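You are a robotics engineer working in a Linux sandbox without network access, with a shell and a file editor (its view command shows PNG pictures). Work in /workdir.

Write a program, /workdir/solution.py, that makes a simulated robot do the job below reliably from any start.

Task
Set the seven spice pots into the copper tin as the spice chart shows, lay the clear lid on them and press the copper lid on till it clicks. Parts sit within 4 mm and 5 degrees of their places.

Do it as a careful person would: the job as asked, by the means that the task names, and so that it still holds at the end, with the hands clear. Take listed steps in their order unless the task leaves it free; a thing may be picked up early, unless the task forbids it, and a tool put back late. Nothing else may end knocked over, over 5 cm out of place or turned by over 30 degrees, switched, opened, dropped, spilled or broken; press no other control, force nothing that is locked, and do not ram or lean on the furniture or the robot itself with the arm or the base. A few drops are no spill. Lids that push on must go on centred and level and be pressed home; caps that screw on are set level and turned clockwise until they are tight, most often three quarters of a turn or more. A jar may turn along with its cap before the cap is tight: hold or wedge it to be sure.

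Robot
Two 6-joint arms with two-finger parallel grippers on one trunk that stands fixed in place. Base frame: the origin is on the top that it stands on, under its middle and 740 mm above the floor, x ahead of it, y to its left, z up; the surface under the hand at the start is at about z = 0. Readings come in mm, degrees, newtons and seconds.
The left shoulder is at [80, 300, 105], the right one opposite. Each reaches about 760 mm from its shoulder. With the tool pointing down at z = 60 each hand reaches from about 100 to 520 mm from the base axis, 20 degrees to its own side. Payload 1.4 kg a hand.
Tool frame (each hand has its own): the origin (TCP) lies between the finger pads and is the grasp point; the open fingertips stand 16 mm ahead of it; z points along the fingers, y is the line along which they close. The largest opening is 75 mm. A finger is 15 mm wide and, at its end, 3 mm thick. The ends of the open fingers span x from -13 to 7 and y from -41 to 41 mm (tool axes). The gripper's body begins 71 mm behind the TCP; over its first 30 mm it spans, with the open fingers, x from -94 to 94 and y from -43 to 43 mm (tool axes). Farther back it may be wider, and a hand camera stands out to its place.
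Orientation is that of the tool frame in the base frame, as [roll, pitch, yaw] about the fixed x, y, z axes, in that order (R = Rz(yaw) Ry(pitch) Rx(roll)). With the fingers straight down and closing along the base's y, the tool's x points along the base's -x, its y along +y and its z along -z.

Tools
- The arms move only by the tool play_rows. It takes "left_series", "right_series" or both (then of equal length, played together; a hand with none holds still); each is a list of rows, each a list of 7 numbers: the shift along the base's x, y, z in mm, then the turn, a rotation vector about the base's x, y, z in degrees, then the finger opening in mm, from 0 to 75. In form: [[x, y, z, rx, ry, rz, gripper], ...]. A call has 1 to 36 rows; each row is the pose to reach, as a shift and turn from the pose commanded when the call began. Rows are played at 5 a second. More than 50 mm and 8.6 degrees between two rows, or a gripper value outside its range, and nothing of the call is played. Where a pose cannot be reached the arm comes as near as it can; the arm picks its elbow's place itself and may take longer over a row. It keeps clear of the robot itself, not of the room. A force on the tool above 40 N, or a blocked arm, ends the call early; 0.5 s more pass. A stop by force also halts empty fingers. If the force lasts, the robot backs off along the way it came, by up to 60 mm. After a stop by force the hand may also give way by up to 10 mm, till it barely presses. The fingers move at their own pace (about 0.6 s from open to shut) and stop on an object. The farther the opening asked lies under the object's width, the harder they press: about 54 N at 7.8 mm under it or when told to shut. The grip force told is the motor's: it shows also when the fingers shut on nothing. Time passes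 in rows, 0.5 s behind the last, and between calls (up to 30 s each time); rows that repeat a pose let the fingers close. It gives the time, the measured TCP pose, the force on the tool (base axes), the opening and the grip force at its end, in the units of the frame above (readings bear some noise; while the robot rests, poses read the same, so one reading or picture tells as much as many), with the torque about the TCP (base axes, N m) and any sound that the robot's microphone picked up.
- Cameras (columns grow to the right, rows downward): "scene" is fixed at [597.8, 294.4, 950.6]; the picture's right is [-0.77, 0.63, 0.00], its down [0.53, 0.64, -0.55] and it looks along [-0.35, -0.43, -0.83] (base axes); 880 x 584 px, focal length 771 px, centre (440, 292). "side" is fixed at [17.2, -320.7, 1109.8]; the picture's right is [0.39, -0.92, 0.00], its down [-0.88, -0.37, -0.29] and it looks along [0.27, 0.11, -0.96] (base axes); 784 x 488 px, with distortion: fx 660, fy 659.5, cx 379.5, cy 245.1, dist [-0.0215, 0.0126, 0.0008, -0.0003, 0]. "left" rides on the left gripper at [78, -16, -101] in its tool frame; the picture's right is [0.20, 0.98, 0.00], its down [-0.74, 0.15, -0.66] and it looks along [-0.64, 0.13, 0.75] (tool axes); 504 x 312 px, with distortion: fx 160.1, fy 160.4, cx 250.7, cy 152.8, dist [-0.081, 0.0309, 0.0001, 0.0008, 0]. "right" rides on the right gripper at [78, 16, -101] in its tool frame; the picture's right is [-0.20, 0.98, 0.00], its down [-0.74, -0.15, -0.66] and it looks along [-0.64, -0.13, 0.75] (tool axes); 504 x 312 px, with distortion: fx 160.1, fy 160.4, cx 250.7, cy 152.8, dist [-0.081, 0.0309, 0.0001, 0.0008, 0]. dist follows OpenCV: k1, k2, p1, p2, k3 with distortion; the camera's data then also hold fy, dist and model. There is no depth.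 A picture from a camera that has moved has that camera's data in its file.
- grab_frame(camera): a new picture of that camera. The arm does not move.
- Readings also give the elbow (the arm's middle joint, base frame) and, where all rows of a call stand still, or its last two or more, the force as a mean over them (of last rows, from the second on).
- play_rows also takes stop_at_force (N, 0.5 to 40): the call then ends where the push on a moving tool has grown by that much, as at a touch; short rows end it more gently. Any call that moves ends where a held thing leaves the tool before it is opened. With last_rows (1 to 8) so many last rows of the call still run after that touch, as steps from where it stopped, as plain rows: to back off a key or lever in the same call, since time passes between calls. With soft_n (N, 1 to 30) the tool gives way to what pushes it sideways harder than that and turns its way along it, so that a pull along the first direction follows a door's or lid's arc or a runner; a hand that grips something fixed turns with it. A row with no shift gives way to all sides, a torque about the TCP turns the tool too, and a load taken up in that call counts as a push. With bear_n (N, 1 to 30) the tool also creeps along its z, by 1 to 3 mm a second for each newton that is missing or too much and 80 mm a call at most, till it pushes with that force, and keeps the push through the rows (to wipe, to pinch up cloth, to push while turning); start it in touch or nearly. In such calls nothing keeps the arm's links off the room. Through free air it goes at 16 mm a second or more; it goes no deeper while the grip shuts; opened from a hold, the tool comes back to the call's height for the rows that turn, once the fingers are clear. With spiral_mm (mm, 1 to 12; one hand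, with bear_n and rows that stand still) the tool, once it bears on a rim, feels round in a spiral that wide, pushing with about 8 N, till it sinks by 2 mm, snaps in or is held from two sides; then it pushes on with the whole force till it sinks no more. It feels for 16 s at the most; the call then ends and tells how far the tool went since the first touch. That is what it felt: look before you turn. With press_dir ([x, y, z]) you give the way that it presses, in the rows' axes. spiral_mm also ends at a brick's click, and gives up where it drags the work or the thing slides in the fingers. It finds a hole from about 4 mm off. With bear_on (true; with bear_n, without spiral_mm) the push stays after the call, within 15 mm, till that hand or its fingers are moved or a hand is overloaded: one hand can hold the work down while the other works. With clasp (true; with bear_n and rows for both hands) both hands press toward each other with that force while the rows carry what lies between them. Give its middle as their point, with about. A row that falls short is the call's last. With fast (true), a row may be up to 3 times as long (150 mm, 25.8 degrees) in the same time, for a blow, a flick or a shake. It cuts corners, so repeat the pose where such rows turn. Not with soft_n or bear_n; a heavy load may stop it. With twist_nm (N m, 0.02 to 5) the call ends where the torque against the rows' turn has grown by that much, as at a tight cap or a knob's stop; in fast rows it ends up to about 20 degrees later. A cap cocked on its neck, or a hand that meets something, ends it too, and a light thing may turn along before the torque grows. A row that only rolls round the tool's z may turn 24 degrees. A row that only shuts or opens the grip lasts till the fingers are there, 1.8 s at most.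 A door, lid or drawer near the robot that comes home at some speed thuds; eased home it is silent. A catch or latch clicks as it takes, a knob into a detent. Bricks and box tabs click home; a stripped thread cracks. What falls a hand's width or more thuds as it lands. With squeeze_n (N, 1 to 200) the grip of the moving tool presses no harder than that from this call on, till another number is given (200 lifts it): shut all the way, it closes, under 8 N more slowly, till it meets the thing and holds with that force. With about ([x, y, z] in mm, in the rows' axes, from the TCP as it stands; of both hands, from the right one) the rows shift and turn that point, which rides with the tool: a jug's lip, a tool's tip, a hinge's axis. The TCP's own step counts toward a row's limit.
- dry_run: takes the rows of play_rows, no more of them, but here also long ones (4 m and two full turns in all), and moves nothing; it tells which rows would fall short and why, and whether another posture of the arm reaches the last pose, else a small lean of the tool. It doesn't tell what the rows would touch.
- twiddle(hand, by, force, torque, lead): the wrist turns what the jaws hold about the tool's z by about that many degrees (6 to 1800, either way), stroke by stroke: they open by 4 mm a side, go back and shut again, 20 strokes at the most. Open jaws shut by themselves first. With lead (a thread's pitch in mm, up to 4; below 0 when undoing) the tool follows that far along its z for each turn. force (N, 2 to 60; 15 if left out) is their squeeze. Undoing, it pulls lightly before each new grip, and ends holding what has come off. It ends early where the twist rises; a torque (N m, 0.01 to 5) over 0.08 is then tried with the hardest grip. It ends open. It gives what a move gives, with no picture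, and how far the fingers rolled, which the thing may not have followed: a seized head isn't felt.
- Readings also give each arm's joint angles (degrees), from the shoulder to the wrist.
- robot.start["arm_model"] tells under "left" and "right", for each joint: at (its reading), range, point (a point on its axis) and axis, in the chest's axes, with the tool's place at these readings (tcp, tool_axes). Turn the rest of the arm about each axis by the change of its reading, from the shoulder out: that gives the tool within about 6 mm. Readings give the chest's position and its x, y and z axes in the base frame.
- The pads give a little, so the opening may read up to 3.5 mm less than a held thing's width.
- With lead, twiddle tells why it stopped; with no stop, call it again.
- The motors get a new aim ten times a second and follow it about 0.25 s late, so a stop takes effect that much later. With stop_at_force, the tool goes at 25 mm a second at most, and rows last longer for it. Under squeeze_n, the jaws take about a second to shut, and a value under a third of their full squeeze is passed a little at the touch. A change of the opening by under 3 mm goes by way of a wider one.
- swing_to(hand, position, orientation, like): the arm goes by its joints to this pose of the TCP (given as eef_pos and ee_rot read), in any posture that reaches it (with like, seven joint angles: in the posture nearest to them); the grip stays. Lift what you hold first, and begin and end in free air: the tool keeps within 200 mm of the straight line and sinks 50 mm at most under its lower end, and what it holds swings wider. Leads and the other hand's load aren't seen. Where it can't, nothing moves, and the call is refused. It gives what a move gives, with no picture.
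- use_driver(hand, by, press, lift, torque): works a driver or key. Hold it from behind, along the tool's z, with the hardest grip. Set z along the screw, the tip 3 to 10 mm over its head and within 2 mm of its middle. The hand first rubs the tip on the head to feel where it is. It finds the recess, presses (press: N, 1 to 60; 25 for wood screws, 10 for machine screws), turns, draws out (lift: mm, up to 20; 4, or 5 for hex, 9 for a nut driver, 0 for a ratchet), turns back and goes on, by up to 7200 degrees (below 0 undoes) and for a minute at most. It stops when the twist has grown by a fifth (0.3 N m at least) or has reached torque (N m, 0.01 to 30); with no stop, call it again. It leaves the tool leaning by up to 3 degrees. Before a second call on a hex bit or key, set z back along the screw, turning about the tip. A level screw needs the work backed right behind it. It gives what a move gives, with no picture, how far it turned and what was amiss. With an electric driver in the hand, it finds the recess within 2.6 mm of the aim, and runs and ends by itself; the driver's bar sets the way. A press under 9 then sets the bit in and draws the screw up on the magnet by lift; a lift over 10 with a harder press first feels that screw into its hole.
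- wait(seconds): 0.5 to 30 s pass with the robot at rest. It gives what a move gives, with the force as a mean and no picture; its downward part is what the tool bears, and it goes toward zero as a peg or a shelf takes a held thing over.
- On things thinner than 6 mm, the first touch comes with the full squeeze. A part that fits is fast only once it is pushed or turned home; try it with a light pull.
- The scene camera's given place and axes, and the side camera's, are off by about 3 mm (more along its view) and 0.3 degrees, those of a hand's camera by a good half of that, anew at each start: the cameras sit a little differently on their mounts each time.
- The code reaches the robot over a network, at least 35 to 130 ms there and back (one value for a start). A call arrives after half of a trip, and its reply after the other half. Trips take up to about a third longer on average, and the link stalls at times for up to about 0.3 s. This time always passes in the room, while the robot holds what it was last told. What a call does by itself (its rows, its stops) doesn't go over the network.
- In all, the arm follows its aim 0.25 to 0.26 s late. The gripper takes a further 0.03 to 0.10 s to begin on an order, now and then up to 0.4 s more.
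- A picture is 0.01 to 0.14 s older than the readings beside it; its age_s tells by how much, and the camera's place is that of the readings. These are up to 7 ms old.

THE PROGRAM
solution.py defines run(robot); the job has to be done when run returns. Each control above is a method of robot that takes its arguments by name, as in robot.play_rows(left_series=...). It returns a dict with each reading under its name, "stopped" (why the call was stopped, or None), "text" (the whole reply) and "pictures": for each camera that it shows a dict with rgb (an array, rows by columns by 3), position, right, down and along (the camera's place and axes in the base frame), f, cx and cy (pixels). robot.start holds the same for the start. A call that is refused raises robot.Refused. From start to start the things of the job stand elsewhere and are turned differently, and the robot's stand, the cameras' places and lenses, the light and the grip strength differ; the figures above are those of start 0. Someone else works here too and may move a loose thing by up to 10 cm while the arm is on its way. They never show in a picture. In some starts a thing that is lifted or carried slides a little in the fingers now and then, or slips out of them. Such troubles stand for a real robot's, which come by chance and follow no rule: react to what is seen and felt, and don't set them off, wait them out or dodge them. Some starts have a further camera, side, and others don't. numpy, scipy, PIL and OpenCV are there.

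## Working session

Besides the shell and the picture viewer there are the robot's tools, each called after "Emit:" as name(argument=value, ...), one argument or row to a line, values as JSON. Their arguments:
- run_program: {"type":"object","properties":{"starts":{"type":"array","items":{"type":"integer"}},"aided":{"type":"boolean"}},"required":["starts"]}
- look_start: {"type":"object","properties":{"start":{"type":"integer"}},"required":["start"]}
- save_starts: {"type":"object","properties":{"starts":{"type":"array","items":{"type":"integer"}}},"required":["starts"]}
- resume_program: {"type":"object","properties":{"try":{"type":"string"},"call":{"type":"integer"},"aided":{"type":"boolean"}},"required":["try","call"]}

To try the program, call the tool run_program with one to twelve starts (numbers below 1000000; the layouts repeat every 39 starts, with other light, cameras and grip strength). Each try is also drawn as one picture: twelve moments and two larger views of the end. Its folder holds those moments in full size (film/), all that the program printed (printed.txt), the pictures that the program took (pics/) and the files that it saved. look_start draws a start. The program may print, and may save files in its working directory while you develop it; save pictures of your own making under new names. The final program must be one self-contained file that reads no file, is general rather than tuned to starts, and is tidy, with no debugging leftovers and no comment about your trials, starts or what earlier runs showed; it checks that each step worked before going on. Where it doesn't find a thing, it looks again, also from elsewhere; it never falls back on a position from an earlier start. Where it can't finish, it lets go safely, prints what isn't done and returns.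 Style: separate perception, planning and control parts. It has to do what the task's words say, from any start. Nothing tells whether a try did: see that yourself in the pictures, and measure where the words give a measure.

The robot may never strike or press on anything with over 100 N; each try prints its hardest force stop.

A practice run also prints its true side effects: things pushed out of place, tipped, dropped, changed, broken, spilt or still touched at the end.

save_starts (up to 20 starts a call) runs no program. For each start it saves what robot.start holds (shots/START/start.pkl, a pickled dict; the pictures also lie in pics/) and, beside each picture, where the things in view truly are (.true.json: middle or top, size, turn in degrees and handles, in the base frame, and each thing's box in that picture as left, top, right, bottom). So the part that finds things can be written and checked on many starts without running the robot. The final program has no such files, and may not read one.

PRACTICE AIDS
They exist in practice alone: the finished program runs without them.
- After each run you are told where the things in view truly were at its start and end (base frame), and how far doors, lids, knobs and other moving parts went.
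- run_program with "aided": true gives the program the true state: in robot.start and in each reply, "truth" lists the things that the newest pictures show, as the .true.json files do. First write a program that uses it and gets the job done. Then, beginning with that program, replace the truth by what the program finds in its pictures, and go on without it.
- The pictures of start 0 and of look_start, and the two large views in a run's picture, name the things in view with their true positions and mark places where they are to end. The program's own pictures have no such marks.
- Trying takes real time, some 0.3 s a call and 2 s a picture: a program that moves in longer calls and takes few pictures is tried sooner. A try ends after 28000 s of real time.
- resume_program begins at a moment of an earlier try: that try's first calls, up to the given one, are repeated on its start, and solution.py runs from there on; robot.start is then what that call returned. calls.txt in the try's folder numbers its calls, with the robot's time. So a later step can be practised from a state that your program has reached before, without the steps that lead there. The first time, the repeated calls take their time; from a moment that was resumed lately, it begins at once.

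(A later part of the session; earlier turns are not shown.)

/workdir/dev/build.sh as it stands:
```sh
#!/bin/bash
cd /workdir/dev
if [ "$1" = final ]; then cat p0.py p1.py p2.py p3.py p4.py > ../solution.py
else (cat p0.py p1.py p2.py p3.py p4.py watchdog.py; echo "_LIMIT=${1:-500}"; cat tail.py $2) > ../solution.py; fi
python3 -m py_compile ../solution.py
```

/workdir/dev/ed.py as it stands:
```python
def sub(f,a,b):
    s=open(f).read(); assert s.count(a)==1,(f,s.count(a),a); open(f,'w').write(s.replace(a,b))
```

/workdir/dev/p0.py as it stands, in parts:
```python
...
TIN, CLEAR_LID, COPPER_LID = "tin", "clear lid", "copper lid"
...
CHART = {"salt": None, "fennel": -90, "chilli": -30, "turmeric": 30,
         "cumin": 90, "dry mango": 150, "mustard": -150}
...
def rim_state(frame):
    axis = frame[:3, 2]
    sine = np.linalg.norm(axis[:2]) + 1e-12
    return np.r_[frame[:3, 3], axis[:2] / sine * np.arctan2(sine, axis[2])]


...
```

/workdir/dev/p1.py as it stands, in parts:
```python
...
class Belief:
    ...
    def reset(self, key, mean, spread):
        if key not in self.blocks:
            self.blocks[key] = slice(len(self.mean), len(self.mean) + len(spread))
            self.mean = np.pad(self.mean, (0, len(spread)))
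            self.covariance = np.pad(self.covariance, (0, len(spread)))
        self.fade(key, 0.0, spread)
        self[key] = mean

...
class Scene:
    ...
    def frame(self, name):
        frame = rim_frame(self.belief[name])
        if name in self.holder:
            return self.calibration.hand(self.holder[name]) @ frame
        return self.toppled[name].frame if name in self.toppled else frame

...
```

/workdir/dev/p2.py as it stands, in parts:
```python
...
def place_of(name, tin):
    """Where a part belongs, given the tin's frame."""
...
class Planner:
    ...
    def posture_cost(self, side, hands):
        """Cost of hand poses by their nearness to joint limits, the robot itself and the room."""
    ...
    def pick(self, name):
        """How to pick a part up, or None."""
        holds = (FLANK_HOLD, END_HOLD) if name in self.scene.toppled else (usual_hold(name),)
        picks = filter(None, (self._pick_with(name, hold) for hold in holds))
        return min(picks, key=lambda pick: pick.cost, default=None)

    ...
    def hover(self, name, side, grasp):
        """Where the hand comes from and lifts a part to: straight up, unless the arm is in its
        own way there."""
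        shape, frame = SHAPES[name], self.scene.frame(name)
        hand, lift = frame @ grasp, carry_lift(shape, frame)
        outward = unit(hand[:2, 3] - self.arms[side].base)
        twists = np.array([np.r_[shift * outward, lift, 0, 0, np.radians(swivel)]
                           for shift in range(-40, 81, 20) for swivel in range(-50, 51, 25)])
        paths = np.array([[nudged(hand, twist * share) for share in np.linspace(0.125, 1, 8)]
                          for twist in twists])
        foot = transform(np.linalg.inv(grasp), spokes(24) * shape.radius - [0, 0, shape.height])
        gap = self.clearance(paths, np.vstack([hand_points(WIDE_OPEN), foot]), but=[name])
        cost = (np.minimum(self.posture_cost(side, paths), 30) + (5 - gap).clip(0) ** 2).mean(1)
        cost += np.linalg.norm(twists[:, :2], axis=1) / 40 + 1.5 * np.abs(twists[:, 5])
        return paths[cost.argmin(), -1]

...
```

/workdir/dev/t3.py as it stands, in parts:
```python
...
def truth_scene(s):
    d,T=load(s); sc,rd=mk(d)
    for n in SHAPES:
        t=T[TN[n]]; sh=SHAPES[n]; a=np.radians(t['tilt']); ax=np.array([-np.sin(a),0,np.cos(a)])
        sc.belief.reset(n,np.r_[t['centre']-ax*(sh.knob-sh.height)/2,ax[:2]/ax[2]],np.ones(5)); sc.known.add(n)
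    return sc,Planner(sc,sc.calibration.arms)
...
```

```bash
cd /workdir/dev && python3 - <<'E'
from ed import sub
sub('p2.py','''                           for shift in range(-40, 81, 20) for swivel in range(-50, 51, 25)])
''','''                           for shift in (0, -40, -20, 20, 40, 60, 80)
                           for swivel in (0, -50, -25, 25, 50)])
''')
sub('p2.py','''        cost = (np.minimum(self.posture_cost(side, paths), 30) + (5 - gap).clip(0) ** 2).mean(1)
''','''        tighter_than_straight = (np.minimum(gap[0], 5) - gap).clip(0)
        cost = (np.minimum(self.posture_cost(side, paths), 30) + tighter_than_straight ** 2).mean(1)
''')
E
awk 'length>100' p?.py; ./build.sh 900 e10.py; sed -n 1,12p t3.py | cut -c1-200; cat > t35.py <<'E'
from t3 import *
for s in eval(sys.argv[1]):
    sc,pl=truth_scene(s); o=f'{s}:'
    for n in [*CHART,CLEAR_LID,COPPER_LID]:
        p=pl.pick(n); o+=' NONE' if p is None else f' {p.cost:.1f}'+'v'*int(p.regrip)
        sc.belief.reset(n,rim_state(place_of(n,sc.frame(TIN))),np.ones(5))
    print(o,flush=True)
E
export OMP_NUM_THREADS=1; (timeout 150 python3 t35.py "range(0,20)" > /tmp/a.txt 2>&1 & timeout 150 python3 t35.py "range(20,39)" > /tmp/b.txt 2>&1; wait); cat /tmp/a.txt /tmp/b.txt
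```

```text
from t1 import *
exec(open('p2.py').read())
def truth_scene(s):
    d,T=load(s); sc,rd=mk(d)
    for n in SHAPES:
        t=T[TN[n]]; sh=SHAPES[n]; a=np.radians(t['tilt']); ax=np.array([-np.sin(a),0,np.cos(a)])
        sc.belief.reset(n,np.r_[t['centre']-ax*(sh.knob-sh.height)/2,ax[:2]/ax[2]],np.ones(5)); sc.known.add(n)
    return sc,Planner(sc,sc.calibration.arms)
def sethand(sc,side,h):
    r=sc.calibration.reading_for(side,h); d=sc.readings.reply=dict(sc.readings.reply)
    d[side+'_eef_pos']=r[:3,3]; d[side+'_ee_rot']=Rotation.from_matrix(r[:3,:3]@TOOL_TO_HAND).as_euler('xyz',degrees=True); d[side+'_joint angles']=np.insert(np.degrees(sc.calibration.arms[side].inver
def bad(pl,side,a,b,n=None):
0: 0.0 0.0 0.5 0.5 0.5 0.4 6.5 0.4 0.0
1: 0.0 0.4 0.4 0.5 0.6 1.0 2.6 0.0 0.0
2: 0.0 0.0 0.5 0.4 0.5 0.4 3.7 0.0 0.0
3: 1.9 0.0 0.5 0.6 0.5 0.4 15.6v 0.2 0.0
4: 0.0 0.0 0.5 0.4 0.6 0.4 5.8v 0.0 0.0
5: 0.0 0.0 0.5 0.5 0.4 0.4 3.8 0.2 0.0
6: 0.0 0.0 0.5 0.5 0.5 0.4 7.8v 0.4 0.0
7: 0.0 0.0 0.5 0.4 0.5 0.6 1.8 0.0 0.0
8: 0.2 0.0 0.6 0.4 0.4 0.4 1.8 0.0 0.2
9: 0.0 0.0 0.5 0.5 0.5 0.6 1.8 0.2 0.0
10: 0.0 0.0 0.5 0.4 0.5 0.6 1.8 0.0 0.0
11: 0.0 0.0 0.6 0.5 0.5 0.4 12.3v 0.2 0.0
12: 0.2 0.0 0.5 0.4 0.5 0.4 1.8 0.0 0.0
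13: 0.0 0.0 0.5 0.4 0.5 0.4 1.8 0.0 0.0
14: 0.0 0.0 0.5 0.4 0.5 0.4 2.1 0.0 0.0
15: 0.0 1.9 0.5 0.4 0.5 0.4 1.8 0.0 0.0
16: 0.0 0.0 0.6 0.4 0.4 0.4 1.8 0.0 0.2
20: 0.0 0.2 0.5 0.5 0.5 0.4 1.8 0.0 0.0
21: 0.0 0.0 0.5 0.5 0.5 0.4 3.7 0.9 0.0
22: 0.0 0.4 0.5 1.0 0.5 0.6 1.8 0.2 0.0
23: 0.0 0.0 0.5 0.6 4.8 0.4 5.5 0.9 0.0
24: 0.0 0.0 0.5 0.4 0.5 0.6 1.8 0.0 0.0
25: 0.0 0.2 0.5 0.5 0.5 0.9 1.8 0.2 0.0
26: 0.0 0.0 0.5 0.5 0.4 0.4 1.8 0.0 0.0
27: 0.0 0.4 0.5 3.0v 0.5 0.4 1.8 0.3 0.0
28: 0.2 0.0 0.5 0.5 0.5 0.4 1.8 0.2 0.0
29: 0.0 0.0 0.5 0.4 0.4 0.4 1.8 0.0 0.2
30: 0.0 0.0 0.5 0.4 0.6 0.6 1.8 0.0 0.0
31: 0.0 0.4 0.5 0.5 0.5 0.4 2.6 0.2 0.0
32: 0.0 0.0 0.5 4.0v 0.5 0.4 1.8 0.0 0.0
33: 0.0 0.0 0.5 0.4 0.5 1.0 4.7v 0.0 0.0
34: 0.0 0.0 0.5 0.4 0.4 0.4 4.5 0.0 0.0
35: 0.0 0.0 0.5 0.4 0.4 0.6 1.8 0.0 0.0
36: 0.0 0.0 0.5 0.5 0.5 0.6 1.9 0.0 0.0
37: 0.0 0.0 0.5 0.5 0.5 0.4 8.7 0.4 0.0
38: 0.2 0.2 0.5 0.4 0.4 0.4 1.8 0.0 0.2
```

Emit:
run_program(
  starts=[38,3,11,22,34],
  aided=true,
)

```text
start 38: the program ran to its end; ended at 513 s after 344 calls; force stops 0; side effects: none; picture: runs/037_start38/film.png
truly, at the start (base frame, mm): copper spice tin middle [290.0, 100.0, 33.0], turned -90.0 degrees; salt pot middle [465.0, -26.0, 28.0], turned -104.0 degrees; turmeric pot middle [132.0, 67.0, 18.0], turned 41.0 degrees; chilli pot middle [448.0, 122.0, 28.0], turned 54.0 degrees; fennel pot middle [123.0, 195.0, 18.0], turned 175.0 degrees; mustard pot middle [285.0, -55.0, 28.0], turned 74.0 degrees; dry mango pot middle [399.0, 251.0, 28.0], turned -56.0 degrees; cumin pot middle [146.0, -135.0, 24.0], turned -128.0 degrees; clear inner lid middle [235.0, 430.0, 19.0], turned 69.0 degrees; copper window lid middle [310.0, -205.0, 32.0], turned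 -90.0 degrees; red checked tea towel middle [409.0, -445.0, 27.0], its own corners [[535.0, -481.0, 5.0], [433.0, -444.0, 1.0], [270.0, -405.0, 3.0], [407.0, -372.0, 1.0]], 18% lying open; teak board middle [330.0, 100.0, 5.0], turned -90.0 degrees; saffron napkin middle [596.0, 491.0, 18.0], its own corners [[677.0, 576.0, 1.0], [582.0, 544.0, 1.0], [526.0, 493.0, 1.0], [648.0, 409.0, 2.0]], 30% lying open; spice chart middle [624.0, 96.0, 133.0], turned -90.0 degrees
truly, at the end (base frame, mm): copper spice tin middle [290.0, 100.0, 33.0], turned -90.0 degrees; salt pot middle [294.0, 98.0, 32.0], turned -57.0 degrees; turmeric pot middle [342.0, 128.0, 32.0], turned 77.0 degrees; chilli pot middle [341.0, 70.0, 32.0], turned 132.0 degrees; fennel pot middle [290.0, 41.0, 32.0], turned -89.0 degrees; mustard pot middle [239.0, 71.0, 32.0], turned 134.0 degrees; dry mango pot middle [239.0, 130.0, 32.0], turned 83.0 degrees; cumin pot middle [291.0, 159.0, 32.0], turned -69.0 degrees; clear inner lid middle [235.0, 430.0, 19.0], turned 69.0 degrees; copper window lid middle [310.0, -205.0, 32.0], turned -90.0 degrees; red checked tea towel middle [409.0, -445.0, 27.0], its own corners [[535.0, -481.0, 5.0], [433.0, -444.0, 1.0], [270.0, -405.0, 3.0], [407.0, -372.0, 1.0]], 18% lying open; teak board middle [330.0, 100.0, 5.0], turned -90.0 degrees; saffron napkin middle [596.0, 491.0, 18.0], its own corners [[677.0, 576.0, 1.0], [582.0, 544.0, 1.0], [526.0, 493.0, 1.0], [648.0, 409.0, 2.0]], 30% lying open
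Stopped, found no way to get a hand to the salt. Not done: clear lid, copper lid.
real 571 cpu 101

start 3: the program ran to its end; ended at 597 s after 417 calls; force stops 0; side effects: none; picture: runs/037_start3/film.png
truly, at the start (base frame, mm): copper spice tin middle [290.0, -100.0, 33.0], turned -90.0 degrees; salt pot middle [145.0, -243.0, 24.0], turned -75.0 degrees; turmeric pot middle [457.0, 44.0, 28.0], turned -125.0 degrees; chilli pot middle [457.0, -162.0, 28.0], turned 15.0 degrees; fennel pot middle [130.0, -122.0, 18.0], turned 166.0 degrees; mustard pot middle [142.0, -340.0, 24.0], turned -92.0 degrees; dry mango pot middle [146.0, 3.0, 25.0], turned 102.0 degrees; cumin pot middle [372.0, -250.0, 28.0], turned -90.0 degrees; clear inner lid middle [274.0, 212.0, 19.0], turned -7.0 degrees; copper window lid middle [310.0, -405.0, 32.0], turned -90.0 degrees; saffron napkin middle [596.0, 291.0, 18.0], its own corners [[677.0, 376.0, 1.0], [582.0, 344.0, 1.0], [526.0, 293.0, 1.0], [648.0, 209.0, 2.0]], 30% lying open; teak board middle [330.0, -100.0, 5.0], turned -90.0 degrees; spice chart middle [610.0, -100.0, 133.0], turned -90.0 degrees; red checked tea towel middle [409.0, -645.0, 27.0], its own corners [[535.0, -681.0, 5.0], [433.0, -644.0, 1.0], [270.0, -605.0, 3.0], [407.0, -572.0, 1.0]], 18% lying open
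truly, at the end (base frame, mm): copper spice tin middle [290.0, -100.0, 33.0], turned -90.0 degrees; salt pot middle [290.0, -101.0, 32.0], turned -111.0 degrees; turmeric pot middle [340.0, -70.0, 32.0], turned -101.0 degrees; chilli pot middle [340.0, -129.0, 32.0], turned -4.0 degrees; fennel pot middle [291.0, -159.0, 32.0], turned -103.0 degrees; mustard pot middle [239.0, -128.0, 32.0], turned -56.0 degrees; dry mango pot middle [240.0, -70.0, 32.0], turned 137.0 degrees; cumin pot middle [291.0, -42.0, 32.0], turned -173.0 degrees; clear inner lid middle [289.0, -101.0, 59.0], turned -7.0 degrees; copper window lid middle [290.0, -100.0, 69.0], turned -30.0 degrees; red checked tea towel middle [409.0, -645.0, 27.0], its own corners [[535.0, -681.0, 5.0], [433.0, -644.0, 1.0], [270.0, -605.0, 3.0], [407.0, -572.0, 1.0]], 18% lying open; saffron napkin middle [596.0, 291.0, 18.0], its own corners [[677.0, 376.0, 1.0], [582.0, 344.0, 1.0], [526.0, 293.0, 1.0], [648.0, 209.0, 2.0]], 30% lying open; teak board middle [330.0, -100.0, 5.0], turned -90.0 degrees
real 684 cpu 110

start 11: the program ran to its end; ended at 558 s after 395 calls; force stops 0; side effects: none; picture: runs/037_start11/film.png
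truly, at the start (base frame, mm): copper spice tin middle [289.0, -106.0, 33.0], turned -90.0 degrees; salt pot middle [244.0, -253.0, 28.0], turned -56.0 degrees; turmeric pot middle [264.0, 53.0, 28.0], turned 42.0 degrees; chilli pot middle [471.0, 27.0, 28.0], turned -5.0 degrees; fennel pot middle [160.0, -237.0, 28.0], turned -90.0 degrees; mustard pot middle [145.0, -360.0, 25.0], turned 113.0 degrees; dry mango pot middle [451.0, -84.0, 28.0], turned -36.0 degrees; cumin pot middle [441.0, -203.0, 28.0], turned -177.0 degrees; clear inner lid middle [360.0, 248.0, 19.0], turned -102.0 degrees; copper window lid middle [308.0, -412.0, 32.0], turned -90.0 degrees; saffron napkin middle [595.0, 291.0, 18.0], its own corners [[679.0, 376.0, 1.0], [582.0, 344.0, 1.0], [527.0, 293.0, 1.0], [647.0, 209.0, 6.0]], 29% lying open; teak board middle [329.0, -107.0, 5.0], turned -90.0 degrees; spice chart middle [619.0, -131.0, 133.0], turned -88.0 degrees; red checked tea towel middle [409.0, -645.0, 27.0], its own corners [[535.0, -681.0, 5.0], [433.0, -644.0, 1.0], [270.0, -605.0, 3.0], [407.0, -572.0, 1.0]], 18% lying open
truly, at the end (base frame, mm): copper spice tin middle [289.0, -106.0, 33.0], turned -90.0 degrees; salt pot middle [290.0, -107.0, 32.0], turned -26.0 degrees; turmeric pot middle [340.0, -78.0, 32.0], turned 94.0 degrees; chilli pot middle [340.0, -135.0, 32.0], turned -176.0 degrees; fennel pot middle [290.0, -165.0, 32.0], turned -26.0 degrees; mustard pot middle [239.0, -136.0, 32.0], turned 150.0 degrees; dry mango pot middle [239.0, -76.0, 32.0], turned -72.0 degrees; cumin pot middle [289.0, -48.0, 32.0], turned -9.0 degrees; clear inner lid middle [289.0, -108.0, 59.0], turned -155.0 degrees; copper window lid middle [289.0, -106.0, 69.0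], turned -24.0 degrees; red checked tea towel middle [409.0, -645.0, 27.0], its own corners [[535.0, -681.0, 5.0], [433.0, -644.0, 1.0], [270.0, -605.0, 3.0], [407.0, -572.0, 1.0]], 18% lying open; saffron napkin middle [595.0, 291.0, 18.0], its own corners [[679.0, 376.0, 1.0], [582.0, 344.0, 1.0], [527.0, 293.0, 1.0], [647.0, 209.0, 6.0]], 29% lying open; teak board middle [329.0, -107.0, 5.0], turned -90.0 degrees
real 611 cpu 94

start 22: the program ran to its end; ended at 587 s after 443 calls; force stops 0; side effects: none; picture: runs/037_start22/film.png
truly, at the start (base frame, mm): copper spice tin middle [290.0, -100.0, 33.0], turned -90.0 degrees; salt pot middle [128.0, -76.0, 18.0], turned -120.0 degrees; turmeric pot middle [339.0, 114.0, 28.0], turned 92.0 degrees; chilli pot middle [461.0, -181.0, 28.0], turned -75.0 degrees; fennel pot middle [245.0, 115.0, 28.0], turned 168.0 degrees; mustard pot middle [296.0, -246.0, 28.0], turned -161.0 degrees; dry mango pot middle [463.0, 80.0, 28.0], turned -107.0 degrees; cumin pot middle [372.0, -250.0, 28.0], turned -90.0 degrees; clear inner lid middle [263.0, 277.0, 19.0], turned 86.0 degrees; copper window lid middle [310.0, -405.0, 32.0], turned -90.0 degrees; saffron napkin middle [596.0, 291.0, 18.0], its own corners [[677.0, 376.0, 1.0], [582.0, 344.0, 1.0], [526.0, 293.0, 1.0], [648.0, 209.0, 2.0]], 30% lying open; teak board middle [330.0, -100.0, 5.0], turned -90.0 degrees; blue board middle [455.0, -300.0, -142.0], turned -90.0 degrees; spice chart middle [624.0, -59.0, 133.0], turned -91.0 degrees; red checked tea towel middle [409.0, -645.0, 27.0], its own corners [[535.0, -681.0, 5.0], [433.0, -644.0, 1.0], [270.0, -605.0, 3.0], [407.0, -572.0, 1.0]], 18% lying open
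truly, at the end (base frame, mm): copper spice tin middle [290.0, -100.0, 33.0], turned -90.0 degrees; salt pot middle [290.0, -100.0, 32.0], turned -156.0 degrees; turmeric pot middle [341.0, -71.0, 32.0], turned 53.0 degrees; chilli pot middle [341.0, -128.0, 32.0], turned -86.0 degrees; fennel pot middle [290.0, -159.0, 32.0], turned -155.0 degrees; mustard pot middle [239.0, -129.0, 32.0], turned -63.0 degrees; dry mango pot middle [241.0, -72.0, 32.0], turned -34.0 degrees; cumin pot middle [290.0, -43.0, 32.0], turned 100.0 degrees; clear inner lid middle [291.0, -100.0, 59.0], turned 8.0 degrees; copper window lid middle [290.0, -100.0, 69.0], turned -24.0 degrees; red checked tea towel middle [409.0, -645.0, 27.0], its own corners [[535.0, -681.0, 5.0], [433.0, -644.0, 1.0], [270.0, -605.0, 3.0], [407.0, -572.0, 1.0]], 18% lying open; saffron napkin middle [596.0, 291.0, 18.0], its own corners [[677.0, 376.0, 1.0], [582.0, 344.0, 1.0], [526.0, 293.0, 1.0], [648.0, 209.0, 2.0]], 30% lying open; teak board middle [330.0, -100.0, 5.0], turned -90.0 degrees; blue board middle [455.0, -300.0, -142.0], turned -90.0 degrees
real 672 cpu 95

start 34: the program ran to its end; ended at 802 s after 443 calls; force stops 0; side effects: none; picture: runs/037_start34/film.png
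truly, at the start (base frame, mm): copper spice tin middle [290.0, 0.0, 33.0], turned -90.0 degrees; salt pot middle [288.0, -150.0, 28.0], turned -90.0 degrees; turmeric pot middle [360.0, 164.0, 28.0], turned -67.0 degrees; chilli pot middle [459.0, 49.0, 28.0], turned 17.0 degrees; fennel pot middle [109.0, -5.0, 18.0], turned 151.0 degrees; mustard pot middle [130.0, -211.0, 18.0], turned 28.0 degrees; dry mango pot middle [178.0, 208.0, 28.0], turned -15.0 degrees; cumin pot middle [110.0, -118.0, 18.0], turned -141.0 degrees; clear inner lid middle [364.0, 361.0, 19.0], turned -7.0 degrees; copper window lid middle [310.0, -305.0, 32.0], turned -90.0 degrees; saffron napkin middle [596.0, 391.0, 18.0], its own corners [[677.0, 476.0, 1.0], [582.0, 444.0, 1.0], [526.0, 393.0, 1.0], [648.0, 309.0, 2.0]], 30% lying open; red checked tea towel middle [409.0, -545.0, 27.0], its own corners [[535.0, -581.0, 5.0], [433.0, -544.0, 1.0], [270.0, -505.0, 3.0], [407.0, -472.0, 1.0]], 18% lying open; teak board middle [330.0, 0.0, 5.0], turned -90.0 degrees; spice chart middle [621.0, -6.0, 133.0], turned -88.0 degrees
truly, at the end (base frame, mm): copper spice tin middle [290.0, 0.0, 33.0], turned -90.0 degrees; salt pot middle [290.0, 0.0, 32.0], turned -66.0 degrees; turmeric pot middle [339.0, 29.0, 32.0], turned -76.0 degrees; chilli pot middle [340.0, -28.0, 32.0], turned 72.0 degrees; fennel pot middle [291.0, -59.0, 32.0], turned -101.0 degrees; mustard pot middle [130.0, -211.0, 18.0], turned 28.0 degrees; dry mango pot middle [272.0, -174.0, 28.0], turned -20.0 degrees; cumin pot middle [290.0, 59.0, 32.0], turned -117.0 degrees; clear inner lid middle [364.0, 361.0, 19.0], turned -7.0 degrees; copper window lid middle [310.0, -305.0, 32.0], turned -90.0 degrees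; teak board middle [330.0, 0.0, 5.0], turned -90.0 degrees; saffron napkin middle [596.0, 391.0, 18.0], its own corners [[677.0, 476.0, 1.0], [582.0, 444.0, 1.0], [526.0, 393.0, 1.0], [648.0, 309.0, 2.0]], 30% lying open; red checked tea towel middle [409.0, -545.0, 27.0], its own corners [[535.0, -581.0, 5.0], [433.0, -544.0, 1.0], [270.0, -505.0, 3.0], [407.0, -472.0, 1.0]], 18% lying open; spice chart middle [621.0, -6.0, 133.0], turned -88.0 degrees
()
           ~~~~~~~~~~~~^^
    nap()
    ~~~^^
       ~~~~~~~~~~~~~^^^^^^^^^^^^^^^^^^^^
  File "solution.py", line 2114, in _boom
    def _boom(*a): raise SystemExit('WATCHDOG')
                   ^^^^^^^^^^^^^^^^^^^^^^^^^^^^
SystemExit: WATCHDOG

real 901 cpu 250
```

```bash
cd /workdir/dev && ./build.sh final && wc -l ../solution.py && awk 'length>100' ../solution.py | head; python3 -c "import ast;ast.parse(open('/workdir/solution.py').read())"; grep -n "open(\|log(\|print(" ../solution.py | head -20; cat build.sh
```

```text
2111 ../solution.py
338:        self.smooth = {c: np.log(cv2.GaussianBlur(layer, (0, 0), 0.7) + 12)
385:    return np.log(rgb + 10) @ LOG_RGB_TO_COLOUR
1909:                print(f"{name}: {setback}")
2091:                    print(f"{name}: {setback}")
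2109:        print(f"Stopped, {trouble}. Not done: {', '.join(job.to_do)}.")
#!/bin/bash
cd /workdir/dev
if [ "$1" = final ]; then cat p0.py p1.py p2.py p3.py p4.py > ../solution.py
else (cat p0.py p1.py p2.py p3.py p4.py watchdog.py; echo "_LIMIT=${1:-500}"; cat tail.py $2) > ../solution.py; fi
python3 -m py_compile ../solution.py
```

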